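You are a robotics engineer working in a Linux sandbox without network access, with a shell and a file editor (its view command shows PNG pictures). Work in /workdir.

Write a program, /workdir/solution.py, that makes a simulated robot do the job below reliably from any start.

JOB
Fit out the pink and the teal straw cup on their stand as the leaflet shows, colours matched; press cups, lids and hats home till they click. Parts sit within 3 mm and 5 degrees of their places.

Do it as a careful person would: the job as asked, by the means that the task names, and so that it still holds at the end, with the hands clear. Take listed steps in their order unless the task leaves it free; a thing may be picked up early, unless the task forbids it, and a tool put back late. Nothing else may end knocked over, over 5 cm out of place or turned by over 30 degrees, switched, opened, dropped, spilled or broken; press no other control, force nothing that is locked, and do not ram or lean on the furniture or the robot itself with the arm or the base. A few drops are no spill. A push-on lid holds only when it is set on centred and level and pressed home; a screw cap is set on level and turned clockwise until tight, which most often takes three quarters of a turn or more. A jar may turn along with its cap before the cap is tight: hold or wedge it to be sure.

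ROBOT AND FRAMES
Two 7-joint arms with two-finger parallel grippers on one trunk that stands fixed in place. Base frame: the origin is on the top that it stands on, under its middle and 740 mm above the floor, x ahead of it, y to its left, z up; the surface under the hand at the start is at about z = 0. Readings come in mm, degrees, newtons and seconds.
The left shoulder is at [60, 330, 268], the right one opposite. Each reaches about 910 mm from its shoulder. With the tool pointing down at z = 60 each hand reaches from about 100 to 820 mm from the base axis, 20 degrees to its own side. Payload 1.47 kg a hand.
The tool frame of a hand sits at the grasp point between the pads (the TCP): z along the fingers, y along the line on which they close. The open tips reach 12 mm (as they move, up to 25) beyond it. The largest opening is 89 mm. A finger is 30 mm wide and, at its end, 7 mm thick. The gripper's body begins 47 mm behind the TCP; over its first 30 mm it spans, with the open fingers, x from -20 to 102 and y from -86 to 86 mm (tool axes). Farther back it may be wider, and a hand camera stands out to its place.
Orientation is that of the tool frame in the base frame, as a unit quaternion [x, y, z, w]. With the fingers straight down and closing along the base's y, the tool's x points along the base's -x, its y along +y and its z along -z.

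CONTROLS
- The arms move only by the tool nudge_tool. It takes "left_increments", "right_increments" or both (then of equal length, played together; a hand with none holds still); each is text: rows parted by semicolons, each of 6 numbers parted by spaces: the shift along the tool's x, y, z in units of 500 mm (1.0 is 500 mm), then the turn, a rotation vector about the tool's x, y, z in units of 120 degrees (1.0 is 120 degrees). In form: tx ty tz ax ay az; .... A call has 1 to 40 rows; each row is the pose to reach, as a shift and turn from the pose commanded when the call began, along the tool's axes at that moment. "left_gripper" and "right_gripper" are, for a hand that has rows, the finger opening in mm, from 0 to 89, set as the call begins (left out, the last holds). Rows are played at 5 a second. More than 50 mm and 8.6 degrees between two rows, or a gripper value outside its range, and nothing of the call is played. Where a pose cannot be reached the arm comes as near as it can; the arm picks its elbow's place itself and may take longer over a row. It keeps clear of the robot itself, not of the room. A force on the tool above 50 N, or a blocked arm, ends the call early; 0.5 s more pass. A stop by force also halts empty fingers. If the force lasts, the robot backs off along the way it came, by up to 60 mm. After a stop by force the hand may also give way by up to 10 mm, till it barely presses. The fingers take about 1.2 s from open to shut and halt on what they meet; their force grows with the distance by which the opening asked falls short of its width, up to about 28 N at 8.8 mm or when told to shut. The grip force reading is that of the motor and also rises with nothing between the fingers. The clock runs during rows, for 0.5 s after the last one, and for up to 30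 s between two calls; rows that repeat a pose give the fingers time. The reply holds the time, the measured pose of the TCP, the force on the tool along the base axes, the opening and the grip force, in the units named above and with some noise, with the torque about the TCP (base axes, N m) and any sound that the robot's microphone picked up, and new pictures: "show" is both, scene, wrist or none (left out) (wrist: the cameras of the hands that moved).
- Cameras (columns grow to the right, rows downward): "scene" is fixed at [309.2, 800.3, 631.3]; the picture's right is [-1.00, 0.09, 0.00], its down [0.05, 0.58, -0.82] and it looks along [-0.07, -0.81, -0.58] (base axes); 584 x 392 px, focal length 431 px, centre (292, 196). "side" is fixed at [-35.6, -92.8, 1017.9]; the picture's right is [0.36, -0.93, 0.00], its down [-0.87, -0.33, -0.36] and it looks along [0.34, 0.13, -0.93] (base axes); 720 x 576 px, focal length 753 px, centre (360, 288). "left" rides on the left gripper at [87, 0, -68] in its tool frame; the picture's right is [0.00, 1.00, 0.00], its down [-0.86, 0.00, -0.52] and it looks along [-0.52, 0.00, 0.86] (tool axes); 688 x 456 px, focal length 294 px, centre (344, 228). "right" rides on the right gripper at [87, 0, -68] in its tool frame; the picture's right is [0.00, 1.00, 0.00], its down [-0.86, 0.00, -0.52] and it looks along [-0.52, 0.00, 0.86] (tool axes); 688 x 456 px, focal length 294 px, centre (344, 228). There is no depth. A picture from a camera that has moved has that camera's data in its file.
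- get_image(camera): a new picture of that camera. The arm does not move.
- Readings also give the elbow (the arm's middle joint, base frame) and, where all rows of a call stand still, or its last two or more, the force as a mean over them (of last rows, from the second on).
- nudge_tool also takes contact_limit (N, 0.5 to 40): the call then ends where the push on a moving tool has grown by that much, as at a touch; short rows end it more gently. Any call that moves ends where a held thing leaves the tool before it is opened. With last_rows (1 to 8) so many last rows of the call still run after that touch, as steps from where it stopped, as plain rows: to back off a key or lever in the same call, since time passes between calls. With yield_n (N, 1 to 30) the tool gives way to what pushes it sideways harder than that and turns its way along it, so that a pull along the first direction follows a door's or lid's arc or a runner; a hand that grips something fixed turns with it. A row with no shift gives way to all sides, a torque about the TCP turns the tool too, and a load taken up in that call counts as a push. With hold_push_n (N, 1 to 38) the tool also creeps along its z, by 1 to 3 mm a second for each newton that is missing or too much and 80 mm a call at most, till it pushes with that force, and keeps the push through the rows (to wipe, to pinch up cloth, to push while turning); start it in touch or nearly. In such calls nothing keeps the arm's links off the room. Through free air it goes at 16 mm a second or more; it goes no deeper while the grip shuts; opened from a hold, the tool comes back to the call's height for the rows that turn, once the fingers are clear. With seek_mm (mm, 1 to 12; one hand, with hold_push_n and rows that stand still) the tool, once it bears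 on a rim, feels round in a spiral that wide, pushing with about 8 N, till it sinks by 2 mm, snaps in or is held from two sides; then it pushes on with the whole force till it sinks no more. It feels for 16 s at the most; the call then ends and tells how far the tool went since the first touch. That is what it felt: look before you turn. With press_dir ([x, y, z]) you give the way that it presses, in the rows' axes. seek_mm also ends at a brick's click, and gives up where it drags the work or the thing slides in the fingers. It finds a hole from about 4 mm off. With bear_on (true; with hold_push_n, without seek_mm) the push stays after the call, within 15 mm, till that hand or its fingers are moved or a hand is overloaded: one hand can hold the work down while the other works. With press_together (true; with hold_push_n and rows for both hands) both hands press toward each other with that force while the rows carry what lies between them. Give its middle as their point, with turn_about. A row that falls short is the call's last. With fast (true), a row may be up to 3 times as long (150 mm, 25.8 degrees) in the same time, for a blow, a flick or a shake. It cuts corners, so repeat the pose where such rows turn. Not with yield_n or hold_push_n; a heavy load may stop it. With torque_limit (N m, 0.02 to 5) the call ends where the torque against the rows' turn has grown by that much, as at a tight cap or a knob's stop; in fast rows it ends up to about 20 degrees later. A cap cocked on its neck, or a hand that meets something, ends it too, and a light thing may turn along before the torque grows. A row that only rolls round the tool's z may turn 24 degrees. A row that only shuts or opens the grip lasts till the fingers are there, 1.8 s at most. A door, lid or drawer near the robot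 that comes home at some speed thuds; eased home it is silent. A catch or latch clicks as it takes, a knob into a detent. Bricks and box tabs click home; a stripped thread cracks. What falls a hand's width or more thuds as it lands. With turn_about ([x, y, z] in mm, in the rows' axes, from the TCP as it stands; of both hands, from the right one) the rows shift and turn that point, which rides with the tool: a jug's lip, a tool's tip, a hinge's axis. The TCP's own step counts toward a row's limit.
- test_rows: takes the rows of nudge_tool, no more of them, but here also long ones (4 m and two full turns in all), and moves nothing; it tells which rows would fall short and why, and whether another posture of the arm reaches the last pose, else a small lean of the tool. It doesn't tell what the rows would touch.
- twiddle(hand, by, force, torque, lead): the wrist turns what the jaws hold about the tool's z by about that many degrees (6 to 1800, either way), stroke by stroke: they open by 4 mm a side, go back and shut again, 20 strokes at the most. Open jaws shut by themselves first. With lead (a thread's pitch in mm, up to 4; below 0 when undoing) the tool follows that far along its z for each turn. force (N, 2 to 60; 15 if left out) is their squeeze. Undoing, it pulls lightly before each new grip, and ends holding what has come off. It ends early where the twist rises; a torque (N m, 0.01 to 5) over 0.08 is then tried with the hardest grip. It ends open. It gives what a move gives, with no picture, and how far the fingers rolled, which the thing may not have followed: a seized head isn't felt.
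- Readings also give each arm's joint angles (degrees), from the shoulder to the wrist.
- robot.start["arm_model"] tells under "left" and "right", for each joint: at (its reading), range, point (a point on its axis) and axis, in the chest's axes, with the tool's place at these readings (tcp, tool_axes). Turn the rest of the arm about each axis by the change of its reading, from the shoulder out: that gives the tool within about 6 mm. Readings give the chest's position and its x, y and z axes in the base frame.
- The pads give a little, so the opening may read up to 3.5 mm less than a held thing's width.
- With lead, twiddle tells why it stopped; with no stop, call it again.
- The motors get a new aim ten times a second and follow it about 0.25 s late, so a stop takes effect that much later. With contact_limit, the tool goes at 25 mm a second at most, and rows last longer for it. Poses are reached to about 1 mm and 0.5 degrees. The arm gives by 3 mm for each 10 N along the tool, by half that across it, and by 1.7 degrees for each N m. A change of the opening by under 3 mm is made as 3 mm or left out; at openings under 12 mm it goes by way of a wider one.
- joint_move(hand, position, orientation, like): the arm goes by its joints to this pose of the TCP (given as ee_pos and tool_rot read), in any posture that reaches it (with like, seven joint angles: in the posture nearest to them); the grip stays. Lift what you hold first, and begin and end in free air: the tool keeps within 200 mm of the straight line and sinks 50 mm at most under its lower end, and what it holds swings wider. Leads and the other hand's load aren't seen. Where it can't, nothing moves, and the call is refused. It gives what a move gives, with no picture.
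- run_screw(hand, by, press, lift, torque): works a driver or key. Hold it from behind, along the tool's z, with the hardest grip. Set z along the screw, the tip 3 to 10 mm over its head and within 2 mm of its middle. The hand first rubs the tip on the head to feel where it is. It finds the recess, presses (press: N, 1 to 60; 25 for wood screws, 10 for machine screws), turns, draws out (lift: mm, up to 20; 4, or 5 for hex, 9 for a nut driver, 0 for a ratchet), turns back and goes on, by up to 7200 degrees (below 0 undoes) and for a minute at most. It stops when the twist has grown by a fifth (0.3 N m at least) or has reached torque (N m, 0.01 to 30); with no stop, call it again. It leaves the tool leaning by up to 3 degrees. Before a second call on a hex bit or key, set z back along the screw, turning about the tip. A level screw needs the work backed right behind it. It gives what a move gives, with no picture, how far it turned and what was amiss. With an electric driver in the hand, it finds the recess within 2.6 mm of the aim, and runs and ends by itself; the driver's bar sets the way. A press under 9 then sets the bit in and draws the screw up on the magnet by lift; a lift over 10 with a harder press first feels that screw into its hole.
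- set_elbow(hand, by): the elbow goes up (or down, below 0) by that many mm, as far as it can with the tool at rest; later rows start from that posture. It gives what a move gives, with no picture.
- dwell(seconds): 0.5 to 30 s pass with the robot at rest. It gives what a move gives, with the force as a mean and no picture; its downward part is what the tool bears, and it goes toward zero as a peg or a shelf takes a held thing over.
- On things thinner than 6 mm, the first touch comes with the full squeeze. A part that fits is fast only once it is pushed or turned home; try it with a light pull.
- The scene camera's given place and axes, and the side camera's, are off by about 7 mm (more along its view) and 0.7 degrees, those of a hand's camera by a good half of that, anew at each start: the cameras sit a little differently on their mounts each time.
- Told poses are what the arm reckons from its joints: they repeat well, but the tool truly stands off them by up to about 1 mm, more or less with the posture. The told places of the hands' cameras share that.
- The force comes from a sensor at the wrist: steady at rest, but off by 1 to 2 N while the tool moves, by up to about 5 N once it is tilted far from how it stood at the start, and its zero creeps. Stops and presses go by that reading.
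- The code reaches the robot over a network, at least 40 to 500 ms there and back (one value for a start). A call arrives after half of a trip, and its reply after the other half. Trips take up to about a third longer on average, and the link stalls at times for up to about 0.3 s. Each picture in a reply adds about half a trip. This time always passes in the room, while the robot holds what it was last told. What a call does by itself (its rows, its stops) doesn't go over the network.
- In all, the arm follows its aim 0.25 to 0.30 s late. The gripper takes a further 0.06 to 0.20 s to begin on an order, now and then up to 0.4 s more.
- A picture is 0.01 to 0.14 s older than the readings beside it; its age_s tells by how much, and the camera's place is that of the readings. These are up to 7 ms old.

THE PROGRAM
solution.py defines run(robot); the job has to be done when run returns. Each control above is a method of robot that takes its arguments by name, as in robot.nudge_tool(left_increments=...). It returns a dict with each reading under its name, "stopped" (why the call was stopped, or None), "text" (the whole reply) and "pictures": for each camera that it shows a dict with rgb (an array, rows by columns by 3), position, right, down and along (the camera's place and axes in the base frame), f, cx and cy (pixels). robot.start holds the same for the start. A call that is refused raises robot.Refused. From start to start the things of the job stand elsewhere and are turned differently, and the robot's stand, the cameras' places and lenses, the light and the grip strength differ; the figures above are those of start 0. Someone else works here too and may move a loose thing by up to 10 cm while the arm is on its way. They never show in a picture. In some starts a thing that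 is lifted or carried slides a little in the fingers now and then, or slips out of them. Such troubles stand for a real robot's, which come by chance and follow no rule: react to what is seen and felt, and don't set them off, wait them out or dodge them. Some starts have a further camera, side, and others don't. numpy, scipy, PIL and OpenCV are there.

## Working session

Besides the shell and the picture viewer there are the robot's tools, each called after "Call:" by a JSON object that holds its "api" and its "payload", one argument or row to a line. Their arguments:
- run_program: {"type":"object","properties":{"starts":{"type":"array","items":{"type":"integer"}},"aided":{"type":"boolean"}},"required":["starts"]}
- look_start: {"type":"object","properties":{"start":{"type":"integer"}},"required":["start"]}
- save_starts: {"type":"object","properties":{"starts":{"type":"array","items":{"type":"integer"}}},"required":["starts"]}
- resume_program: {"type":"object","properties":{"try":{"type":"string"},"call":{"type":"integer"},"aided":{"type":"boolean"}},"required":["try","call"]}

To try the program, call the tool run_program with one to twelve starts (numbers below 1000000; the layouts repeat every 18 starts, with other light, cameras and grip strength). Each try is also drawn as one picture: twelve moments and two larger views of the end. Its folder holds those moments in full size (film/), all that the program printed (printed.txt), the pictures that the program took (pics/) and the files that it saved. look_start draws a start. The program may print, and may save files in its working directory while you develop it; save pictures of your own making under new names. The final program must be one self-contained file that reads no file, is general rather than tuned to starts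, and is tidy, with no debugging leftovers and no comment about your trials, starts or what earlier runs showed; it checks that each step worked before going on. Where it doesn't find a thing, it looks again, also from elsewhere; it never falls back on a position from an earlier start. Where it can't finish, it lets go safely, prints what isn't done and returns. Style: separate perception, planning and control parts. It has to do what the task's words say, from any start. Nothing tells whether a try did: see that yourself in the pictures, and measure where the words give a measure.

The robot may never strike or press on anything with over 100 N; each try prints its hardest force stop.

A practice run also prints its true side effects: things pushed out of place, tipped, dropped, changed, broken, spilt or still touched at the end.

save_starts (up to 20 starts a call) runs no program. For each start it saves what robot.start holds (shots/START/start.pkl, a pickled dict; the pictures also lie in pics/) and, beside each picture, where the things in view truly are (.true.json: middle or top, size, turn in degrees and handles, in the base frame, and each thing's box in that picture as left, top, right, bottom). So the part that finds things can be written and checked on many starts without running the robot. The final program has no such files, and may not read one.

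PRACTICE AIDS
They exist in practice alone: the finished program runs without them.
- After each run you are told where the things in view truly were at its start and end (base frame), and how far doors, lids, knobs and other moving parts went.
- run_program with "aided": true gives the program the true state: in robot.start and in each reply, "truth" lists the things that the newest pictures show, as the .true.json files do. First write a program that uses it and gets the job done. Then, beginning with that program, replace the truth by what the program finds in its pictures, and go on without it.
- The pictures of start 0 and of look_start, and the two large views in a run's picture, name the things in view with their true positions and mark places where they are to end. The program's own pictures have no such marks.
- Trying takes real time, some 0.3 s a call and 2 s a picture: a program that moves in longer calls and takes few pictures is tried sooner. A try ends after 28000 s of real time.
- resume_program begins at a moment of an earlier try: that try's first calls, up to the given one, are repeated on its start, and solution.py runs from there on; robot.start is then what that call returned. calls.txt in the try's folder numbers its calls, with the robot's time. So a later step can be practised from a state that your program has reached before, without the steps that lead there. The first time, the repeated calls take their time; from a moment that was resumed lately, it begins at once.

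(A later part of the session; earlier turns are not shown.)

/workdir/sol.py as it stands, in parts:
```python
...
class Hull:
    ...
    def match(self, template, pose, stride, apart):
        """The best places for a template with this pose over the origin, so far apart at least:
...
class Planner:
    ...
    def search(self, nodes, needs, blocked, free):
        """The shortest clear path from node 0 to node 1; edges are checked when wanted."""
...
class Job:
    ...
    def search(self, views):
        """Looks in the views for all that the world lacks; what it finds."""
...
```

```bash
cd /workdir; cat src/60_control.py src/70_work.py
```

```text
# =====================================================================================
# Control
# =====================================================================================

OUT_OF_REACH = 'out of reach'


class Mishap(Exception):
    """Something did not go as planned; the step is to be looked at and tried again."""


class Microphone:
    """clicked tells whether a click has been heard since it was last set back."""
    clicked = False

    def listen(self, reply):
        self.clicked |= any(line.startswith('heard') and ('snap' in line or 'click' in line)
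                            for line in reply['text'].splitlines())
        return reply


class Arm:
    """One arm with its hand and its camera. aim is the commanded pose, pose the measured."""

    def __init__(self, robot, side, microphone):
        self.robot, self.side, self.microphone = robot, side, microphone
        self.chain = Chain(robot.start['arm_model'][side], robot.start['chest position'], side)
        self.lens, self.load = Lens(), None
        self.stroke = (0.0,)    # The shifts along z for which room is to be kept.
        self.read(robot.start)
        self.aim, self.opening = self.pose, self.width

    def read(self, reply):
        def value(name):
            return np.array(reply[f'{self.side}_{name}'], float)

        self.pose = pose_of(Rotation.from_quat(value('tool_rot')).as_matrix(), value('ee_pos'))
        self.posture = np.radians(value('joint angles'))
        self.force, self.width = value('contact_force'), float(value('gripper_width'))
        if 'commanded pose is now the measured one' in reply['text']:
            self.aim = self.pose
        if self.load is not None:
            self.load.pose = self.pose @ self.load.grip
        for line in reply['text'].splitlines():
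            if line.startswith(f'the {self.side} ') and 'leant on' in line:
                print(f'Warning: {line}.')
        return self.microphone.listen(reply)

    def link_spheres(self):
        centres = self.chain.sphere_centres(self.chain.links(self.posture))[0]
        return np.c_[centres, self.chain.spheres[:, 3]]

    def spheres(self):
        return np.vstack([self.link_spheres(), carried(self.pose, hand_spheres(self.width))])

    def room(self):
        """Spheres that the other arm has to keep clear of."""
        hand, links = coarse_hand(self.opening, self.load), self.link_spheres()
        moving = np.vstack([links[self.chain.owners >= 5], carried(self.pose, hand)])
        return np.vstack([links] + [carried(shift(z=rise), moving) for rise in self.stroke])

    def rows(self, poses):
        """Tool poses, written as a nudge takes them."""
        steps = inverse(self.aim) @ np.array(poses)
        rows = np.c_[steps[:, :3, 3] / 500,
                     Rotation.from_matrix(steps[:, :3, :3]).as_rotvec(degrees=True) / 120]
        return {f'{self.side}_increments': ';'.join(
            ' '.join(f'{number:.6f}' for number in row) for row in rows)}

    def play(self, poses, opening=None, **options):
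        """One nudge through the given tool poses; why it ended early, or None."""
        if opening is not None:
            options[f'{self.side}_gripper'] = self.opening = float(opening)
        reply = self.robot.nudge_tool(**self.rows(poses), **options)
        path, self.aim = [self.aim, *poses], poses[-1]
        self.read(reply)
        if 'as far along as the tool got' in reply['text']:
            self.aim = nearest_on(path, self.pose)
        if OUT_OF_REACH in reply['text']:
            self.aim = self.pose
            return reply['stopped'] or OUT_OF_REACH
        return reply['stopped']

    def move(self, goal, step, **options):
        """A straight move; why it ended early, or None. Empty fingers that come away from
        something which they touched go on."""
        for _ in range(12):
            poses = line_between(self.aim, goal, step)
            stopped = self.play(poses[:40], **options)
            if stopped and 'left the tool' in stopped:
                if self.load is not None:
                    raise Mishap(f'the {self.load.name} slipped out of the fingers')
            elif stopped or len(poses) <= 40:
                return stopped
        raise Mishap(f'the {self.side} arm does not get on')

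    def glide(self, goal, step=30.0):
        """A straight move through free air."""
        stopped = self.move(goal, step)
        if stopped:
            raise Mishap(f'the {self.side} arm was stopped: {stopped}')

    def feel(self, goal, limit, step=5.0):
        """A slow straight move that ends at a touch; whether it did."""
        return bool(self.move(goal, step, contact_limit=limit))

    def joint_move(self, posture):
        """Why the move ended early, or None."""
        tool = self.chain.tool(posture)[0]
        reply = self.robot.joint_move(
            hand=self.side, position=tool[:3, 3].tolist(),
            orientation=Rotation.from_matrix(tool[:3, :3]).as_quat().tolist(),
            like=np.degrees(posture).tolist())
        self.aim = tool
        return self.read(reply)['stopped']

    def swing(self, posture, halvings=2):
        """A joint move to a posture; whether it got there. One that is refused is tried in
        halves. An arm that meets something goes back."""
        before = self.posture
        try:
            stopped = self.joint_move(posture)
        except self.robot.Refused:
            return (halvings > 0 and self.swing((before + posture) / 2, halvings - 1)
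                    and self.swing(posture, halvings - 1))
        if stopped:
            with suppress(self.robot.Refused):
                self.joint_move(before)
            raise Mishap(f'the {self.side} arm was stopped: {stopped}')
        return True

    def can_follow(self, poses):
        """Whether the robot reckons that it can lead the tool straight through these poses."""
        return 'short' not in self.robot.test_rows(**self.rows(poses))['text']

    def set_fingers(self, opening):
        self.play([self.aim] * 2, opening)

    def wait(self, seconds=0.5):
        return self.read(self.robot.dwell(seconds=seconds))

    def view(self, picture, other):
        screens = np.vstack([carried(self.pose, finger_spheres(self.width)), other.spheres()])
        return View(picture, self.lens, self.pose, screens)

    def look(self, other):
        """Lets the arms come to rest and takes a picture with this hand's camera."""
        other.read(self.wait())
        reply = self.microphone.listen(self.robot.get_image(camera=self.side))
        return self.view(reply['pictures'][self.side], other)


SURVEY_HEIGHT = 380.0
TOUCH = 4.0           # The force that counts as a touch.
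GRIPPED_PUSH = 10.0   # What the pads can push with before a part slides through them.
GIVE = 0.7            # About how far arm and fingers give for each newton, at the most.


class Worker:
    """Moves one arm safely about the world, to look, to take parts and to fit them."""

    def __init__(self, world, arm, other):
        self.world, self.arm, self.other = world, arm, other
        self.planner = Planner(world, arm, other)
        self.parked, self.pinch = False, None

    def look(self):
        view = self.arm.look(self.other)
        note_view(self, view)  #DEV
        return view

    def high_pose(self):
        return self.planner.above(self.arm.aim, laden_spheres(self.arm.opening, self.arm.load))

    def rise(self):
        """Straight up to the travelling height. Where the robot will not pass so near to
        itself, the hand first moves out from the foot of its arm."""
        arm = self.arm
        for _ in range(4):
            if self.high_pose()[2, 3] < arm.aim[2, 3] + 2:
                return
            stopped = arm.move(self.high_pose(), 30.0)
            if stopped == OUT_OF_REACH:
                arm.feel(moved(arm.aim, 15 * unit(self.planner.from_foot(arm.aim[:3, 3]))), TOUCH)
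            elif stopped:
                break
        raise Mishap(f'the {arm.side} arm cannot rise')

    def travel(self, ways):
        """To the upper end of the first of the ways to which there is a route; that way."""
        self.parked = False
        self.rise()
        for way in islice(ways, 5):
            route = self.planner.route(way.posture)
            if route and all(self.arm.swing(posture) for posture in route):
                return way
            note('no way:', 'refused' if route else 'no route')  #DEV
        raise NoWay(f'the {self.arm.side} arm finds no clear route')

    def descend(self, way):
        if self.arm.aim[2, 3] > way.tool[2, 3] + 2:
            self.arm.glide(way.tool)

    def go(self, ways):
        self.descend(self.travel(ways))

    def look_down(self, x, y):
        self.go(self.planner.overhead((x, y, SURVEY_HEIGHT), (0.6 * x + 132, y, 0)))
        return self.look()

    def park(self):
        if not self.parked:
            y = 450 if self.arm.side == 'left' else -330
            self.go(self.planner.overhead((330, y, SURVEY_HEIGHT + 20), (330, y, 0)))
            self.parked = True

    def open_up(self, opening=FULL_OPENING):
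        """Sets the opening of an empty hand, up in free air."""
        if self.arm.load is None and abs(self.arm.opening - opening) > 1:
            self.rise()
            self.arm.set_fingers(opening)

    def seize(self, part, grasp):
        """From the stand-off: round the part, shut on it and lift it."""
        arm, tool = self.arm, part.pose @ grasp.hold
        stand_off = tool @ shift(z=-STAND_OFF)
        arm.glide(tool @ shift(z=5 - STAND_OFF))
        if arm.feel(tool, TOUCH + 1):
            short = np.linalg.norm(arm.pose[:3, 3] - tool[:3, 3])
            if short > 2.5:
                arm.glide(stand_off, 10)
                raise Mishap(f'the fingers met something {short:.0f} mm short of the {part.name}')
            arm.glide(arm.aim @ shift(z=-1))
        arm.wait()
        grip, self.pinch = inverse(arm.pose) @ part.pose, grasp.pinch
        arm.set_fingers(max(grasp.pinch.width - 10, 0))
        if not self.still_holds():
            width = arm.width
            arm.set_fingers(grasp.opening)
            arm.glide(stand_off, 10)
            raise Mishap(f'the fingers shut to {width:.0f} mm on the {part.name}')
        arm.load, part.grip = part, grip
        if arm.feel(moved(arm.aim, Z * 60), 14):
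            self.let_go()
            raise Mishap(f'the {part.name} does not come free')

    def shove(self, part):
        """Pushes a part out of a nook with the shut fingers."""
        arm = self.arm
        self.open_up(0)
        way = self.travel(shoves(self.planner, part))
        end = arm.chain.tool(way.last_posture)[0]
        note('shove', part, (end - way.tool)[:3, 3], degrees_between(end[:3, 2], -Z))  #DEV
        self.descend(replace(way, tool=moved(way.tool, Z * 25)))
        if not arm.feel(way.tool, TOUCH):
            arm.feel(end, TOUCH)
            arm.glide(moved(arm.aim, 6 * unit((way.tool - end)[:3, 3])))
        self.rise()

    def holds(self):
        return -5.5 < self.arm.width - self.pinch.width < 2.5

    def still_holds(self):
        self.arm.wait()
        return self.holds()

    def check_load(self):
        if not self.holds():
            raise Mishap(f'the {self.arm.load.name} slipped out of the fingers')

    def deliveries(self, goals, entry, pinch=None):
        """Ways to bring the load, held as it is, over one of the goals."""
        planner = GraspPlanner(self.planner, self.arm.load, pinch or self.pinch, goals, entry)
        return planner.deliveries(inverse(self.arm.load.grip), least=-1.0)

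    def ways_to_rest(self):
        """Ways to bring the load over a place to put it down; at worst, leaning as it does."""
        where = self.world, self.arm.load, self.arm.side
        for goals in () if self.pinch.makeshift else resting_places(*where):
            yield from self.deliveries(goals, 0)
        yield from self.deliveries(as_it_lies(*where), 0, replace(self.pinch, makeshift=True))

    def height_over(self, goal):
        return (inverse(goal) @ self.arm.load.pose)[2, 3]

    def tool_for(self, goal, height):
        """The tool pose that has the load at this height over the goal."""
        return goal @ shift(z=height) @ inverse(self.arm.load.grip)

    def lower(self, goal, entry):
        """Lowers the load onto the goal till it touches; the height that is left."""
        self.arm.glide(self.tool_for(goal, entry + 5), 8)
        self.arm.wait()
        self.arm.feel(self.tool_for(goal, -6), TOUCH, 4)
        note('felt', round(self.height_over(goal), 1))  #DEV
        return self.height_over(goal)

    def ease(self):
        """Takes the push off the tool without moving it."""
        self.arm.wait()
        self.arm.glide(moved(self.arm.aim, Z * (self.arm.pose - self.arm.aim)[2, 3]))

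    def push(self, goal):
        """Pushes the load on as hard as the pads allow; the height that is left."""
        self.arm.feel(self.tool_for(goal, -GIVE * GRIPPED_PUSH), GRIPPED_PUSH, 2)
        self.ease()
        note('pushed', round(self.height_over(goal), 1), self.arm.microphone.clicked)  #DEV
        return self.height_over(goal)

    def insert(self, kind, goal, feel_round):
        """Brings the lined-up load into its fit; whether it went in. Where it stops on the rim
        or misses, it is tried a little to each side if so asked, and else drawn back."""
        offsets = [(0, 0)]
        if feel_round:
            offsets += [radius * np.array([np.cos(angle), np.sin(angle)])
                        for radius in (1.1, 2.2, 3.3)
                        for angle in np.arange(6) * np.pi / 3 + radius]
        for offset in offsets:
            aside = goal @ shift(*offset)
            height = self.lower(aside, kind.entry)
            if height < kind.entry - 3 and (height > 3 or kind.purchase):
                height = self.push(aside)
            missed = kind.purchase and height < -5
            if self.arm.microphone.clicked or height < min(kind.entry / 2, 15) and not missed:
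                return True
            self.arm.glide(self.tool_for(aside, kind.entry + 5), 8)
        self.arm.glide(self.tool_for(goal, kind.entry + HOVER), 8)
        return False

    def let_go(self):
        """Opens the fingers a little and draws them up; first back, if they would hook the part."""
        arm, part = self.arm, self.arm.load
        arm.set_fingers(self.pinch.width + RELEASE)
        part.grip, arm.load = None, None
        if hooks(arm.pose, arm.opening, part):
            note('hooks', part)  #DEV
            arm.glide(arm.aim @ shift(z=-STAND_OFF), 12)
        arm.glide(moved(arm.aim, Z * 50), 12)

    def forget_load(self):
        """After a slip, the fingers let go of whatever they may have shut on instead."""
        if self.planner.hand_gaps(self.arm.aim, laden_spheres(self.pinch.width)) < 25:
            self.let_go()
        self.arm.load = None

    def poise(self, kind, place, turns):
        """Brings the fingers over a fitted part, turned by one of these angles."""
        tools = pressing_tool(kind, place @ turn(Z, turns), poised=True)
        self.open_up(kind.purchase.opening + 14 * kind.purchase.grips)
        self.go(self.planner.viewpoints(tools, np.zeros(len(tools))))

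    def press(self, kind, place, force):
        """From over a fitted part, gets a purchase on it and presses it down."""
        arm, opening = self.arm, self.arm.opening
        place = place @ turn(Z, heading(arm.aim) + 180 - heading(place))
        clear = pressing_tool(kind, place, poised=True)
        arm.glide(clear, 8)
        if self.get_purchase(kind.purchase, pressing_tool(kind, place)) and force:
            arm.feel(arm.aim @ shift(z=GIVE * force), force, 2)
            note('pressed', (arm.pose - pressing_tool(kind, place))[2, 3].round(1), arm.force, arm.width, arm.microphone.clicked)  #DEV
            self.ease()
        arm.set_fingers(opening)
        arm.glide(clear, 12)

    def get_purchase(self, purchase, seat):
        """Brings the fingers round a part, or their tips onto it; whether they bear on it.
        Tips come down slowly, since a knock may latch a part before it is home."""
        arm = self.arm
        if not purchase.grips:
            return arm.feel(seat @ shift(z=7), TOUCH, 2) and (arm.pose - seat)[2, 3] < 5
        if arm.feel(seat, TOUCH) and (arm.pose - seat)[2, 3] > 5:
            return False
        arm.set_fingers(purchase.opening - 10)
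        return abs(arm.width - purchase.opening) < 4
```

```bash
cd /workdir; cat drops.py; python drops.py 2>&1 | tail -60 | cut -c1-220
```

```text
import glob,re,sys,numpy as np
for d in sorted(sum([glob.glob(f'runs/{p}_start*') for p in sys.argv[1:]],[])):
    if not glob.glob(d+'/replies.txt'): continue
    t0=None; prev=None
    for l in open(d+'/replies.txt'):
        m=re.match(r"#(\d+) (\w+) (\{.*?\}) ([\d.]+) (\[.*?\])",l)
        if not m: continue
        if "'contact_limit': 14" in l: t0=float(m[4]); n0=int(m[1])
        if 'left the tool' in l or ('thud' in l and t0): print(d[5:],m[1],m[2],m[3][:70],'t since lift',round(float(m[4])-t0,1),'calls',int(m[1])-n0,m[5],'thud' in l,'left' if 'left the tool' in l else '')
```

```bash
cd /workdir; cat > drops2.py <<'EOF'
import glob,re,sys
tot={}
for d in sorted(glob.glob('runs/0[2-9]*_start*')):
    if not glob.glob(d+'/replies.txt') or not glob.glob(d+'/dev.txt'): continue
    G=[(int(m[1]),m[2],m[3],l.strip()) for l in open(d+'/dev.txt') if (m:=re.match(r'#(\d+) === GRASP <([a-z]+).*? t([\d.]+)',l))]
    for g in G: tot[g[1].rstrip('pt') if g[1] not in('boot','hat','cup') else g[1]]=tot.get(g[1].rstrip('pt'),0)+1
    t0=None
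    for l in open(d+'/replies.txt'):
        m=re.match(r"#(\d+) (\w+) (\{.*?\}) ([\d.]+) (\[.*?\])",l)
        if not m: continue
        if "'contact_limit': 14" in l: t0=float(m[4]); n0=int(m[1])
        if 'left the tool' in l and t0:
            g=[x for x in G if x[0]<int(m[1])]
            if g and int(m[1])-n0<14: print(d[5:],m[1],m[2],round(float(m[4])-t0,1),m[5],g[-1][1],'t'+g[-1][2],re.search(r'lean.*\]',g[-1][3])[0])
print(tot)
EOF
python drops2.py | cut -c1-170
```

```text
023_start133 75 nudge_tool 0.0 [191.7, 256.1, 84.7] boott t0.0 lean 30/30 grip [19.2, -0.0, 32.8]
023_start133 461 joint_move 4.9 [317.2, 125.1, 353.8] strawt t0.1 lean 0/0 grip [0.0, 0.0, 157.9]
023_start138 532 joint_move 4.3 [464.1, 69.8, 255.8] charm t0.1 lean 0/0 grip [0.0, -0.0, 27.0]
028_start194 482 joint_move 8.9 [412.4, -33.9, 277.8] charm t0.1 lean 0/0 grip [0.0, -0.0, 27.0]
029_start202 290 nudge_tool 0.0 [355.6, 350.0, 82.2] cupt t89.3 lean 44/45 grip [37.1, -0.0, 51.1]
030_start211 310 nudge_tool 0.0 [326.6, -235.5, 95.8] lidp t0.0 lean 8/8 grip [-5.7, 0.0, 27.7]
030_start214 719 joint_move 4.8 [369.0, 202.9, 374.3] strawt t0.3 lean 0/0 grip [0.0, 0.0, 157.9]
033_start371 173 nudge_tool 0.0 [249.9, 330.5, 79.0] cupt t90.0 lean 47/45 grip [36.2, 0.0, 54.7]
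033_start373 596 joint_move 4.6 [236.5, 16.6, 275.3] hatt t61.4 lean 39/22 grip [9.8, -0.0, 24.9]
034_start363 294 nudge_tool 0.0 [322.7, 178.8, 131.2] ringt t6.4 lean 6/0 grip [0.0, -0.0, 67.3]
034_start375 338 nudge_tool 0.0 [419.3, 327.2, 114.1] ringt t0.0 lean 0/0 grip [0.0, -0.0, 68.8]
040_start405 297 nudge_tool 0.0 [338.5, -162.2, 96.5] lidp t0.0 lean 0/0 grip [0.0, -0.0, 27.9]
040_start405 502 joint_move 6.0 [350.2, -47.6, 248.7] charm t0.0 lean 8/8 grip [0.5, -0.0, 22.5]
043_start402 342 joint_move 3.3 [331.2, 129.4, 230.8] lidt t0.0 lean 15/15 grip [-11.1, 0.0, 29.0]
043_start434 183 joint_move 5.8 [291.1, 321.3, 237.3] cupt t90.0 lean 30/90 grip [-60.0, -0.0, 16.5]
{'ha': 183, 'boo': 185, 'cu': 212, 'handles': 84, 'lid': 154, 'straw': 160, 'charm': 157, 'ring': 96}
```

```bash
cd /workdir; grep -E 'cup|TROUBLE|search' runs/043_start419/dev.txt | sed -n 1,60p | cut -c1-190
```

```text
#24 search 16 15
#24 search [('hat', 7)] <hatt [412.7, 429.4, 11.4] t109.8 h146>
#29 still <cupp [307.4, -252.5, 34.8] t90.0 h-83> <cupp [307.3, -250.1, 34.6] t89.3 h-84> [0.75/141]
#69 still <cupt [304.4, 395.5, 31.8] t90.0 h-1> <cupt [304.4, 406.0, 25.3] t93.4 h180> [0.46/153]
#103 === GRASP <cupp [307.3, -250.1, 34.8] t90.0 h6>  cost 10.3 w53.6 open72 lean 15/90 grip [-60.0, 0.0, 12.0] cpu 176
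#110 still <cupp [307.3, -250.1, 34.8] t90.0 h6> <cupp [307.8, -253.7, 34.1] t90.2 h-41> [0.42/231]
#114 still <cupp [307.8, -253.7, 34.8] t90.0 h-82> <cupp [309.2, -256.5, 33.4] t89.7 h-131> [0.50/284]
#114 still <cupp [309.2, -256.5, 34.8] t90.0 h-83> <cupp [308.8, -256.5, 33.1] t89.8 h165> [0.54/526]
#114 TROUBLE Mishap('the cup has moved')
#114 === GRASP <cupp [308.8, -256.5, 34.8] t90.0 h7>  cost 10.1 w53.6 open72 lean 15/90 grip [-60.0, 0.0, 12.0] cpu 212
#118 still <cupp [308.8, -256.5, 34.8] t90.0 h7> <cupp [308.8, -256.4, 33.0] t90.2 h-14> [0.60/232]
#122 still <cupp [308.8, -256.4, 34.8] t90.0 h-83> <cupp [309.0, -256.3, 33.4] t89.7 h-95> [0.49/286]
#122 still <cupp [309.0, -256.3, 34.8] t90.0 h-83> <cupp [308.8, -256.3, 33.1] t89.8 h-94> [0.54/516]
#146 lineup <cupp [381.7, 169.1, 117.5] t0.0 h-3> true [381.0, 169.0, 117.0] t0 y165.0 [0.47/453] [0.52/381] [0.57/164] <bootp [381.2, 169.4, 28.4] t0.1 h-92> true [381.0, 170.0, 29.0] t0 y-
#158 result <cupp [381.8, 169.5, 78.8] t0.4 h-3> true [381.0, 170.0, 79.0] t0 y165.0 off [-0.41, -1.44, 0.64, -0.17, 0.36, -0.0] [0.57/399]
#175 === GRASP <cupt [304.4, 406.0, 25.3] t93.4 h-91>  cost 5.1 w53.6 open72 lean 48/45 grip [36.2, -0.0, 54.7] cpu 252
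#180 still <cupt [304.4, 406.0, 25.3] t93.4 h-91> <cupt [304.6, 389.5, 20.5] t89.4 h-104> [0.54/149]
#184 still <cupt [304.6, 389.5, 20.5] t90.0 h179> <cupt [306.6, 384.9, 20.6] t87.8 h-95> [0.36/181]
#184 still <cupt [306.6, 384.9, 20.6] t90.0 h177> <cupt [305.7, 387.3, 21.5] t89.4 h-99> [0.42/330]
#184 TROUBLE Mishap('the cup has moved')
#184 === GRASP <cupt [305.7, 387.3, 21.5] t90.0 h-92>  cost 7.6 w53.6 open72 lean 45/45 grip [32.2, -0.0, 53.3] cpu 284
#189 still <cupt [305.7, 387.3, 21.5] t90.0 h-92> <cupt [305.2, 403.5, 20.7] t90.4 h-96> [0.46/153]
#193 still <cupt [305.2, 403.5, 20.7] t90.0 h180> <cupt [306.3, 410.5, 19.8] t90.9 h-85> [0.29/182]
#193 still <cupt [305.2, 403.5, 20.7] t90.0 h180> <cupt [306.5, 397.1, 21.6] t86.3 h83> [0.37/337]
#213 still <cupt [306.5, 397.1, 21.6] t86.3 h83> <cupt [303.3, 398.9, 24.2] t87.1 h102> [0.44/399]
#213 search []
#213 TROUBLE Mishap('the cup is not seen where it was')
#213 === GRASP <cupt [303.3, 398.9, 24.2] t90.0 h88>  cost 5.5 w53.6 open72 lean 45/45 grip [-37.1, -0.0, 56.1] cpu 315
#217 still <cupt [303.3, 398.9, 24.2] t90.0 h88> <cupt [304.4, 400.8, 25.6] t90.5 h-144> [0.47/129]
#221 still <cupt [304.4, 400.8, 26.8] t90.0 h179> <cupt [300.8, 399.4, 27.9] t85.5 h85> [0.17/167]
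#221 still <cupt [304.4, 400.8, 26.8] t90.0 h179> <cupt [304.3, 387.1, 29.6] t89.1 h-64> [0.52/210]
#240 still <cupt [304.3, 387.1, 29.6] t90.0 h-2> <cupt [304.3, 410.2, 19.9] t94.9 h-96> [0.43/366]
#240 search []
#240 TROUBLE Mishap('the cup is not seen where it was')
#240 === GRASP <cupt [304.3, 410.2, 19.9] t94.9 h-91>  cost 7.6 w53.6 open72 lean 20/75 grip [-54.9, -0.0, 33.7] cpu 349
#244 still <cupt [304.3, 410.2, 19.9] t94.9 h-91> <cupt [304.3, 387.3, 22.8] t84.7 h-92> [0.50/168]
#248 still <cupt [304.3, 387.3, 22.8] t84.7 h-92> <cupt [304.5, 389.2, 25.6] t89.8 h-76> [0.45/184]
#248 still <cupt [304.5, 389.2, 26.8] t90.0 h-1> <cupt [304.3, 389.9, 27.9] t89.0 h-88> [0.44/370]
#248 TROUBLE Mishap('the cup has moved')
#248 === GRASP <cupt [304.3, 389.9, 27.9] t90.0 h-91>  cost 7.6 w53.6 open72 lean 21/75 grip [-54.9, 0.0, 33.7] cpu 384
#252 still <cupt [304.3, 389.9, 27.9] t90.0 h-91> <cupt [304.8, 397.9, 28.7] t90.3 h117> [0.52/239]
#256 still <cupt [304.8, 397.9, 28.7] t90.0 h179> <cupt [304.8, 398.3, 31.0] t90.7 h103> [0.33/309]
#256 still <cupt [304.8, 398.3, 31.0] t90.0 h179> <cupt [304.8, 398.1, 30.6] t89.9 h-175> [0.42/546]
#256 TROUBLE Mishap('the cup has moved')
#256 === GRASP <cupt [304.8, 398.1, 30.6] t90.0 h-91>  cost 7.1 w53.6 open72 lean 21/75 grip [-54.9, -0.0, 31.2] cpu 419
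#260 still <cupt [304.8, 398.1, 30.6] t90.0 h-91> <cupt [304.6, 397.9, 29.6] t90.3 h111> [0.55/245]
#264 still <cupt [304.6, 397.9, 29.6] t90.0 h179> <cupt [304.6, 398.0, 31.4] t90.6 h80> [0.35/316]
#264 still <cupt [304.6, 398.0, 31.4] t90.0 h-1> <cupt [304.8, 397.5, 31.7] t89.9 h-173> [0.43/570]
#286 lineup <cupt [375.2, 32.8, 118.0] t0.7 h73> true [375.0, 31.0, 118.0] t0 y-100.0 [0.40/433] [0.53/557] [0.46/207] <boott [376.8, 34.6, 28.2] t0.1 h-47> true [376.0, 34.0, 29.0] t0 y-14.
#298 result <cupt [376.8, 34.1, 78.8] t0.3 h73> true [376.0, 33.0, 79.0] t0 y-99.0 off [0.06, -0.66, 0.61, -0.3, 0.08, -0.0] [0.57/331]
#344 lineup <ringp [381.5, 169.1, 136.4] t0.4 h-92> true [381.0, 170.0, 136.0] t0 y88.0 [0.61/455] [0.59/813] [0.53/630] <cupp [381.9, 169.5, 78.0] t0.2 h-3> true [381.0, 170.0, 78.0] t0 y16
#385 lineup <ringt [376.7, 32.8, 138.3] t0.4 h88> true [377.0, 33.0, 138.0] t0 y-92.0 [0.52/468] [0.53/760] [0.56/573] <cupt [376.4, 33.4, 77.8] t0.2 h73> true [376.0, 34.0, 78.0] t0 y-99.0
#420 lineup <lidp [381.2, 168.4, 163.1] t0.4 h-17> true [381.0, 169.0, 163.0] t0 y160.0 [0.70/231] [0.57/635] [0.53/423] <cupp [381.3, 168.7, 78.2] t0.3 h-3> true [381.0, 170.0, 78.0] t0 y16
#461 lineup <lidt [377.1, 33.4, 162.2] t0.2 h-17> true [377.0, 33.0, 162.0] t0 y-100.0 [0.57/275] [0.52/794] [0.43/540] <cupt [376.5, 33.5, 78.0] t0.3 h73> true [376.0, 34.0, 78.0] t0 y-99.0
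```

```bash
cd /workdir; grep -nE 'TROUBLE' runs/043_start430/dev.txt | cut -c1-190; grep -B12 -A14 'charm does not sit' runs/043_start430/dev.txt | cut -c1-220; sed -n 75,220p src/47_tracking.py
```

```text
48:#125 TROUBLE Mishap('the cup is not where it was')
135:#379 TROUBLE Mishap('the lid is not seen where it was')
155:#424 TROUBLE Mishap('the straw has moved')
197:#539 TROUBLE Mishap('the charm does not sit right')
#502 === GRASP <charm [221.0, -225.6, 21.1] t0.0 h20>  cost 6.7 w37.9 open56 lean 15/15 grip [1.0, -0.0, 22.4] cpu 354
#506 still <charm [221.0, -225.6, 21.1] t0.0 h20> <charm [221.1, -224.9, 21.1] t0.0 h20> [0.59/220]
#506 still <hatp [209.3, -300.2, 23.7] t0.0 h5> <hatp [210.0, -297.9, 23.7] t0.0 h5> [0.45/73]
#510 still <charm [221.1, -224.9, 21.1] t0.0 h20> <charm [220.7, -225.1, 21.2] t0.0 h20> [0.61/274]
#510 still <charm [220.7, -225.1, 21.2] t0.0 h20> <charm [221.0, -224.9, 21.3] t0.1 h20> [0.60/494]
#521 held [-0.39, 0.81, 0.38, 0.05, 0.38, -0.36] [0.69/270] true [273.0, 116.0, 217.0] t0 y-125.0
#521 still <stand [301.9, 54.1, 12.5] t0.0 h-65> <stand [302.7, 55.1, 12.6] t0.0 h-65> [0.67/297]
#527 held [0.02, 0.59, 0.26, -0.15, 0.15, -0.35] [0.71/406] true [273.0, 116.0, 217.0] t0 y-125.0
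#527 lineup <charm [273.5, 116.9, 217.8] t0.2 h-5> true [273.0, 116.0, 217.0] t0 y-125.0 [0.70/404] [0.71/601] [0.54/493] [0.64/98] <strawp [272.9, 116.2, 112.6] t0.5 h85> true [273.0, 116.0, 113.0] t0 y-16.0
#530 felt 5.9
#533 pushed 5.9 False
#539 result <charm [273.3, 115.9, 149.8] t0.1 h-0> true [273.0, 116.0, 149.0] t0 y-120.0 off [-0.58, -0.12, 0.49, -0.09, 0.09, 4.44] [0.60/447]
#539 TROUBLE Mishap('the charm does not sit right')
#541 === GRASP <charm [273.3, 115.9, 149.8] t0.1 h-0>  cost 5.8 w37.9 open56 lean 0/0 grip [0.0, 0.0, 27.0] cpu 371
#546 still <stand [302.8, 54.5, 12.7] t0.0 h-65> <stand [302.0, 53.9, 12.6] t0.0 h-65> [0.74/328]
#546 still <charm [273.3, 115.9, 149.8] t0.1 h-0> <charm [272.8, 115.3, 149.7] t0.1 h-0> [0.74/250]
#549 still <charm [272.8, 115.3, 149.7] t0.0 h-0> <charm [272.8, 115.3, 149.7] t0.0 h-0> [0.75/249]
#549 still <charm [272.8, 115.3, 149.7] t0.0 h-0> <charm [272.8, 115.3, 149.6] t0.1 h-0> [0.75/498]
#558 held [0.47, 0.1, -0.27, -0.8, -0.49, 0.27] [0.57/286] true [275.0, 117.0, 216.0] t0 y-125.0
#558 still <stand [302.0, 53.9, 12.6] t0.0 h-65> <stand [302.0, 53.7, 12.4] t0.0 h-65> [0.72/313]
#560 ASTRAY right [1.0, -14.0, 30.0, 125.0, 46.0, 73.0, 74.0] [5.4, -13.5, 26.4, 125.6, 45.6, 72.3, 74.6]
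#564 held [0.76, 0.62, 0.13, -0.41, -0.17, 0.27] [0.58/421] true [275.0, 117.0, 216.0] t0 y-125.0
#564 lineup <charm [275.0, 117.0, 217.1] t0.4 h-5> true [275.0, 117.0, 216.0] t0 y-125.0 [0.58/424] [0.73/409] [0.55/424] [0.58/77] <strawp [273.2, 116.4, 113.0] t0.0 h85> true [273.0, 116.0, 113.0] t0 y-16.0
#567 felt 0.7
#573 result <charm [273.5, 115.9, 149.7] t0.2 h-5> true [273.0, 116.0, 149.0] t0 y-125.0 off [0.39, -0.91, 0.04, 0.1, -0.18, 0.22] [0.65/400]
#574 === GRASP <charm [236.3, 329.6, 20.8] t0.0 h30>  cost 7.7 w37.9 open56 lean 15/15 grip [1.0, -0.0, 22.4] cpu 385
#579 still <charm [236.3, 329.6, 20.8] t0.0 h30> <charm [237.2, 330.2, 20.8] t0.0 h30> [0.72/233]


def pad_contact(grip, pinch):
    """The point of a held part that lies between the middles of the pads."""
    middle = apply(inverse(grip @ pinch.frame), [Z * (tip_depth(pinch.width) - 12)])[0]
    return apply(pinch.frame, [Z * np.clip(middle[2], pinch.bottom, pinch.top)])[0]


def width_between_pads(part, tool, opening):
    """How far apart a part at its pose would keep the pads."""
    x, y, z = apply(inverse(tool) @ part.pose, part.shape.edges.point).T
    tip = tip_depth(opening)
    between = y[(np.abs(x) < PAD_HALF_WIDTH + 1) & (z < tip + 1) & (z > tip - PAD_LENGTH)]
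    return np.ptp(between) if len(between) else 0.0


def held_belief(part, tool, pinch):
    """The pads fix a held part across themselves; along them it may have slid and turned."""
    return belief(part, (2, 0.5), 2, (0.7, 3), 0.7, tool[:3, :3], pad_contact(part.grip, pinch),
                  spin=3 if KINDS[part.name].period else 0)


def spins(part, degrees=(-14, -9, -5, 5, 9, 14)):
    """Motions that turn a part about its own axis; none if that would not show."""
    if not KINDS[part.name].period:
        return []
    return list(part.pose @ turn(Z, np.array(degrees)) @ inverse(part.pose))


def follow_slide(part, tool, opening, pinch, views, things):
    """Finds a held part in the fingers, also if it has slid there."""
    others = [each for each in things if each is not part]
    pivot = tool @ shift(*apply(part.grip, [pad_contact(part.grip, pinch)])[0])
    lean, best = min(11, 400 / part.shape.reach), None
    favour = 1.04 if len(views) > 1 else 1.25
    for leans in ((0,), (-lean, lean), lean * np.array([-4, -3, -2, 2, 3, 4])):
        trial = replace(part)
        motions = [pivot @ shift(aside, 0, deeper) @ turn(Y, degrees) @ inverse(pivot)
                   for aside, deeper, degrees in product((-6, 0, 6), (-6, 0, 6, 12), leans)]
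        expected = held_belief(trial, tool, pinch)
        found = fit_widely(expected, motions + reversals(trial), views, others, favour,
                           lambda slid: width_between_pads(slid, tool, opening) > opening - 1.2)
        if spins(trial):
            found = fit_widely(replace(expected, pose=trial.pose), spins(trial), views, others)
        if best is None or found.merit > favour * best[0].merit:
            best = found, trial.pose
        if best[0].support > 0.55:
            break
    note('held', _tw(part.pose, best[1]), best[0], _true(trial))  #DEV
    if best[0].support > FIRM_SUPPORT:
        part.pose = best[1]
        if part.name == 'boot':
            tell_ends(part, views, others)
        part.grip = inverse(tool) @ part.pose


def stack_beliefs(stack):
    """Beliefs in the things that carry the next part. stack maps names to the stand and to the
    parts fitted on one of its seats."""
    beliefs = [belief(stack['stand'], 1.5, 0.3, 0.05, 1)]
    column = [stack[name] for name in ('boot', 'cup', 'lid') if name in stack]
    if column:
        beliefs.append(replace(belief(column[0], 1.5, 0.3, 0.1, 0.1), riders=column[1:]))
    if 'straw' in stack:
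        upright = replace(stack['straw'], pose=aligned(stack['straw'].pose, Z, STRAW_PIVOT))
        beliefs.append(replace(belief(upright, 0.6, 0.3, 1.0, 0.1, pivot=STRAW_PIVOT),
                               thing=stack['straw']))
    return beliefs


def follow_stack(stack, views, things):
    """Finds the fitted parts again, which have some play, and aligns the views with them."""
    square_up(stack)
    for expected in stack_beliefs(stack)[1:]:
        fit_widely(expected, shifts_round(2.2), views, things)
    fit(stack_beliefs(stack), views, things, keep_shifts=True)


def see_together(part, tool, opening, pinch, stack, views, things):
    """Finds a held part and the stack under it; whether the views bear both out."""
    follow_stack(stack, views, things)
    follow_slide(part, tool, opening, pinch, views, things)
    before = part.pose  #DEV
    fits = fit([held_belief(part, tool, pinch), *stack_beliefs(stack)], views, things, (3, 2, 1.5))
    note_lineup(part, before, stack, fits)  #DEV
    part.grip = inverse(tool) @ part.pose
    return not any(each.refutes(0.25) for each in fits)


def find_fitted(part, views, things):
    """Finds a part near the place where it was fitted; its fit."""
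    kind = KINDS[part.name]
    expected = belief(part, 1.5, 2, 0.8, 3 if kind.period else 0.1,
                      pivot=STRAW_PIVOT * (kind.name == 'straw'))
    motions = [shift(z=3), shift(z=6), *shifts_round(2), *shifts_round(5, 8), *spins(part)]
    return fit_widely(expected, motions, views, things)


def find_fallen_in(part, views, things):
    """Finds a part near its place, where it may have fallen turned any way; its fit."""
    turns = spins(part, np.arange(12, KINDS[part.name].period, 12))
    if turns:
        fit_widely(belief(part, 1.5, 2, 0.8, 6), turns, views, things)
    return find_fitted(part, views, things)


def find_lean(stack, views, things):
    """How far a hat stands off the axis of its lid, and whether the views show that for all
    directions. Each is only trusted for how far the hat stands to its left or right."""
    others = [each for each in things if each not in (stack['lid'], stack['hat'])]
    matrix, vector = 0.01 * np.eye(2), np.zeros(2)
    for view in views:
        lid, hat = replace(stack['lid']), replace(stack['hat'])
        fits = [fit_widely(belief(lid, 3, 1, 0.1, 0.1), shifts_round(2.2), [view], [hat, *others])]
        hat.pose = lid.pose @ shift(z=KINDS['hat'].seat - KINDS['lid'].seat)
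        fits.append(fit_widely(belief(hat, 2.5, 1, 1.5, 0.1),
                               [*shifts_round(2), *shifts_round(5, 8)], [view], [lid, *others]))
        note('aside', fits)  #DEV
        if all(each.support > FIRM_SUPPORT and each.count > ENOUGH_EDGES for each in fits):
            aside = unit(np.cross(Z, lid.middle - view.camera[:3, 3]))[:2]
            matrix += np.outer(aside, aside)
            vector += aside * (aside @ (hat.middle - lid.middle)[:2])
    return np.linalg.solve(matrix, vector), np.linalg.eigvalsh(matrix)[0] > 0.25


def sits_right(part, place):
    mouth = shift(*STRAW_PIVOT * (part.name == 'straw'))
    error = twist_between(place @ mouth, part.pose @ mouth)
    return (np.linalg.norm(error[:2]) < 4.5 and error[2] < 4
            and np.degrees(np.abs(error[3:]).max()) < 4)


def square_up(stack):
    """Puts the fitted parts at the heights, and on the axes, that their fits allow."""
    stand = stack['stand']
    stand.pose = shift(*stand.pose[:2, 3]) @ turn(Z, heading(stand.pose))
    for name, part in stack.items():
        kind = KINDS[name]
        if name in ('cup', 'lid'):
            part.pose = moved(part.pose, stack[kind.mate].pose[:3, 3] - part.pose[:3, 3])
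        if name == 'straw':
            part.pose = moved(part.pose, stack['lid'].middle - apply(part.pose, [STRAW_PIVOT])[0])
        elif name != 'hat':
            part.pose = aligned(part.pose, Z)
        if kind.mate:
            part.pose = moved(part.pose, Z * (STAND_TOP + kind.seat - part.pose[2, 3]))
```

```bash
cd /workdir; cat src/30_world.py; sed -n 1,132p src/20_parts.py; grep -n "steady(" src/*.py
```

```text
@dataclass(eq=False)
class Thing:
    """A rigid thing in the room. While it is held, grip is its pose in the tool frame."""
    name: str
    shape: Shape
    pose: np.ndarray
    colour: int = None
    grip: np.ndarray = None

    def distance(self, points):
        return self.shape.distance(apply(inverse(self.pose), points))

    @property
    def middle(self):
        return apply(self.pose, [self.shape.middle])[0]

    @property
    def underside(self):
        return apply(self.pose, self.shape.edges.point)[:, 2].min()


FAR = 50.0


@dataclass
class World:
    """The things on the table, and the free room round them. Hands travel above
    safe_height, which clears whatever may stand there unseen."""
    things: list = field(default_factory=list)
    safe_height: float = 190.0
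    right_wall: float = -485.0
    front_wall: float = 690.0
    shelf: tuple = (455.0, 650.0)

    def named(self, name):
        return [thing for thing in self.things if thing.name == name]

    def gaps(self, centres, radii=0.0, skip=()):
        """From spheres to the nearest thing or wall, up to FAR."""
        flat = centres.reshape(-1, 3)
        x, y, z = flat.T
        distances = np.minimum.reduce([
            z, y - self.right_wall, self.front_wall - x,
            np.maximum(self.shelf[0] - x, self.shelf[1] - z),
            np.broadcast_to(FAR + radii, centres.shape[:-1]).ravel()])
        for thing in self.things:
            if thing in skip or thing.grip is not None:
                continue
            corners = apply(thing.pose, thing.shape.corners)
            outside = np.maximum(corners.min(0) - flat, flat - corners.max(0))
            near = np.flatnonzero((outside < np.maximum(distances, 0)[:, None]).all(1))
            if len(near):
                distances[near] = np.minimum(distances[near], thing.distance(flat[near]))
        return distances.reshape(centres.shape[:-1]) - radii


# =====================================================================================
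# Models. A part's origin is the middle of its underside, its z axis points up when fitted.
# =====================================================================================

PAINT, WHITE, STEEL, GLITTER, WOOD, BLACK, PINK, TEAL, HOLLOW = range(9)
COLOUR_NAMES = {PINK: 'pink', TEAL: 'teal'}


def made_of(material, *corners):
    return [(*corner, material) for corner in corners]


def snowflake_outline():
    half_arm = [(9.1, 1.7), (13.05, 1.7), (16.35, 5.65), (17.7, 4.4), (15.4, 1.7), (20.9, 1.7)]
    arm = [(x, -y) for x, y in half_arm] + half_arm[::-1] + [(8.03, 4.64)]
    return np.vstack([apply(turn(Z, 60 * k), np.c_[arm, np.zeros(len(arm))])[:, :2]
                      for k in range(6)])


def handle(side):
    spine = [(28, 52), (45.3, 51.5), (51.7, 45), (52.2, 32), (51.8, 18.3), (43.2, 5), (41.5, 2.5)]
    return Rod([(side * x, z) for x, z in spine], 4.2, PAINT)


BOOT = Shape(Lathe(made_of(PAINT, (0, 0), (29, 0), (29.9, 25.8), (28.2, 25.8), (27.3, 5.0),
                           (0, 5.0))))
CUP = Shape(Lathe(made_of(STEEL, (0, 0)) + made_of(GLITTER, (26.8, 0))
                  + made_of(STEEL, (26.8, 96.3), (23.9, 96.4), (23.9, 114.8))
                  + made_of(HOLLOW, (22.2, 114.8), (22.2, 9.6), (0, 9.6))))
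FILLED_CUP = cylinder(23.9, 0, 114.8, STEEL)
RING = Shape(tube(24.85, 28.95, 46.1, 57, PAINT), handle(1), handle(-1))
LID = Shape(Lathe(made_of(PAINT, (4.5, 0), (21.5, 0), (21.5, 7.6), (28.4, 7.6), (28.4, 16.2),
                          (26.8, 17.9), (6.2, 17.9), (4.5, 14))))
STRAW = Shape(Lathe(made_of(WHITE, (0, 0), (2.8, 0), (3.75, 5)) + made_of(PAINT, (3.75, 12))
                    + made_of(BLACK, (3.75, 165), (0, 165)), sides=24))
CHARM = Shape(Prism(snowflake_outline(), 0, 7.8, WHITE), spacing=1.5)
HAT = Shape(Lathe(made_of(WHITE, (4.9, 0), (9.55, 0), (9.55, 6.2))
                  + made_of(PAINT, (8.65, 6.2), (8.5, 10), (7.8, 14), (6.55, 17.3), (4.4, 20.1))
                  + made_of(WHITE, (1.9, 21.4), (3.15, 22.8), (3.5, 24.5), (2.9, 26.3),
                            (1.5, 27.5), (0, 27.9))
                  + made_of(PAINT, (0, 10), (4.3, 10)), sides=32), spacing=1.5)

STAND_TOP = 15.5
SEAT_OFFSETS = {PINK: -68.0, TEAL: 68.0}
STAND = Shape(block((-119.8, 119.8), (-54.8, 54.8), (0, STAND_TOP), WHITE),
              *(tube(31.35, 34.85, STAND_TOP, 25, colour, (x, 0, 0))
                for colour, x in SEAT_OFFSETS.items()))
BOARD_TOP, LID_TOP = 8.0, 145.7
LID_RIM = 12.6   # The middle of a lid's flange.


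def parts_board(side):
    """A board with a post for the ring, a holder for the straw and a peg for the charm."""
    post = made_of(WOOD, (0, 8), (16, 8), (16, 54), (28, 54), (28, 58), (22.3, 58), (22.3, 63),
                   (0, 63))
    return Shape(block((-124.6, 124.6), (-124.6, 124.6), (0, BOARD_TOP), WOOD),
                 Lathe(post, (85, 50 * side, 0)), tube(4.6, 12, 8, 50, WOOD, (90, -90 * side, 0)),
                 cylinder(7, 8, 17, WOOD, (-90, 0, 0)))


BOARDS = {PINK: parts_board(1), TEAL: parts_board(-1)}

LEAFLET_LEAN = 62.0
LEAFLET = Shape(block((0, 300), (-210, 210), (-1, 0), WHITE), spacing=6.0)


@dataclass(eq=False)
class Pinch:
    """A stretch of a part, along the z axis of a frame on it, that the pads can close on from
    these azimuths. It touches each pad along two lines if it has a spread. A makeshift one
    only serves to move the part as it lies."""
    width: float
    bottom: float
    top: float
    azimuths: tuple = tuple(range(0, 360, 15))
    frame: np.ndarray = field(default_factory=shift)
    cost: float = 0.0
    spread: float = 0.0
    makeshift: bool = False


@dataclass(frozen=True)
class Purchase:
    """Where the finger tips go to press a part home: the height on the part, and the opening.
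    If they grip, that is the width which they close on."""
    height: float
    opening: float
    grips: bool


@dataclass(eq=False)
class Kind:
    """A kind of thing. rests are the tilts about x that it may lie at, each with the height
    of its lowest point; period is the turn about z after which it looks the same, 0 if any.
    A part goes onto its mate. Its seat is its height over the stand's top when it is fitted,
    entry how far it travels from the mouth of its fit to there. One that clicks has a purchase."""
    name: str
    shape: Shape
    rests: tuple
    period: float = 0.0
    pinches: tuple = ()
    mate: str = None
    seat: float = 0.0
    entry: float = 0.0
    purchase: Purchase = None


LOOSE = 4.0   # Between the table and the top of a board.
PARTS = (
    Kind('boot', BOOT, ((0, LOOSE), (90, LOOSE)), 0, (Pinch(59.6, 12, 25.8),),
         'stand', seat=0.5, entry=9.0),
    Kind('cup', CUP, ((0, LOOSE), (90, LOOSE)), 0, (Pinch(53.6, 40, 96),),
         'boot', seat=5.4, entry=21.0, purchase=Purchase(98, 47.8, grips=True)),
    Kind('ring', RING, ((0, 8), (58, LOOSE), (180, LOOSE)), 180,
         (Pinch(57.9, 46.1, 57, (0, 180)),
          Pinch(57.9, 46.1, 57, (-40, -25, 25, 40, 140, 155, 205, 220), cost=1.5),
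          *(Pinch(8.4, 19, 44, (-90, 0, 90, 180), shift(x), cost=6) for x in (-52, 52))),
         'cup', seat=56.2, entry=18.0),
    Kind('lid', LID, ((0, LOOSE), (90, LOOSE), (180, LOOSE)), 0, (Pinch(56.8, 7.6, 16.2),),
         'cup', seat=112.3, entry=7.6, purchase=Purchase(17.9, 30, grips=False)),
    Kind('straw', STRAW, ((0, 8), (90, LOOSE)), 0,
         (Pinch(8, 128, 165), Pinch(8, 55, 105, cost=4)),
         'lid', seat=15.0, entry=115.0),
    Kind('charm', CHARM, ((0, 17), (0, LOOSE)), 60,
         (Pinch(37.9, 0, 7.8, tuple(range(0, 360, 60)), spread=9),
          Pinch(41.8, 0, 7.8, tuple(range(30, 360, 60)), cost=5)),
         'straw', seat=130.2, entry=50.0),
    Kind('hat', HAT, ((0, LOOSE), (70, LOOSE), (106, LOOSE)), 0, (Pinch(19, 0, 6.2),),
         'straw', seat=169.7, entry=10.0, purchase=Purchase(-2, 19, grips=True)))
KINDS = {kind.name: kind for kind in (*PARTS, Kind('stand', STAND, ((0, 0),), 360),
                                      Kind('board', BOARDS[PINK], ((0, 0),), 90))}
src/47_tracking.py:10:def steady(thing):
src/47_tracking.py:73:        steady(thing)
src/80_job.py:96:            steady(thing)
src/80_job.py:137:            steady(thing)
```

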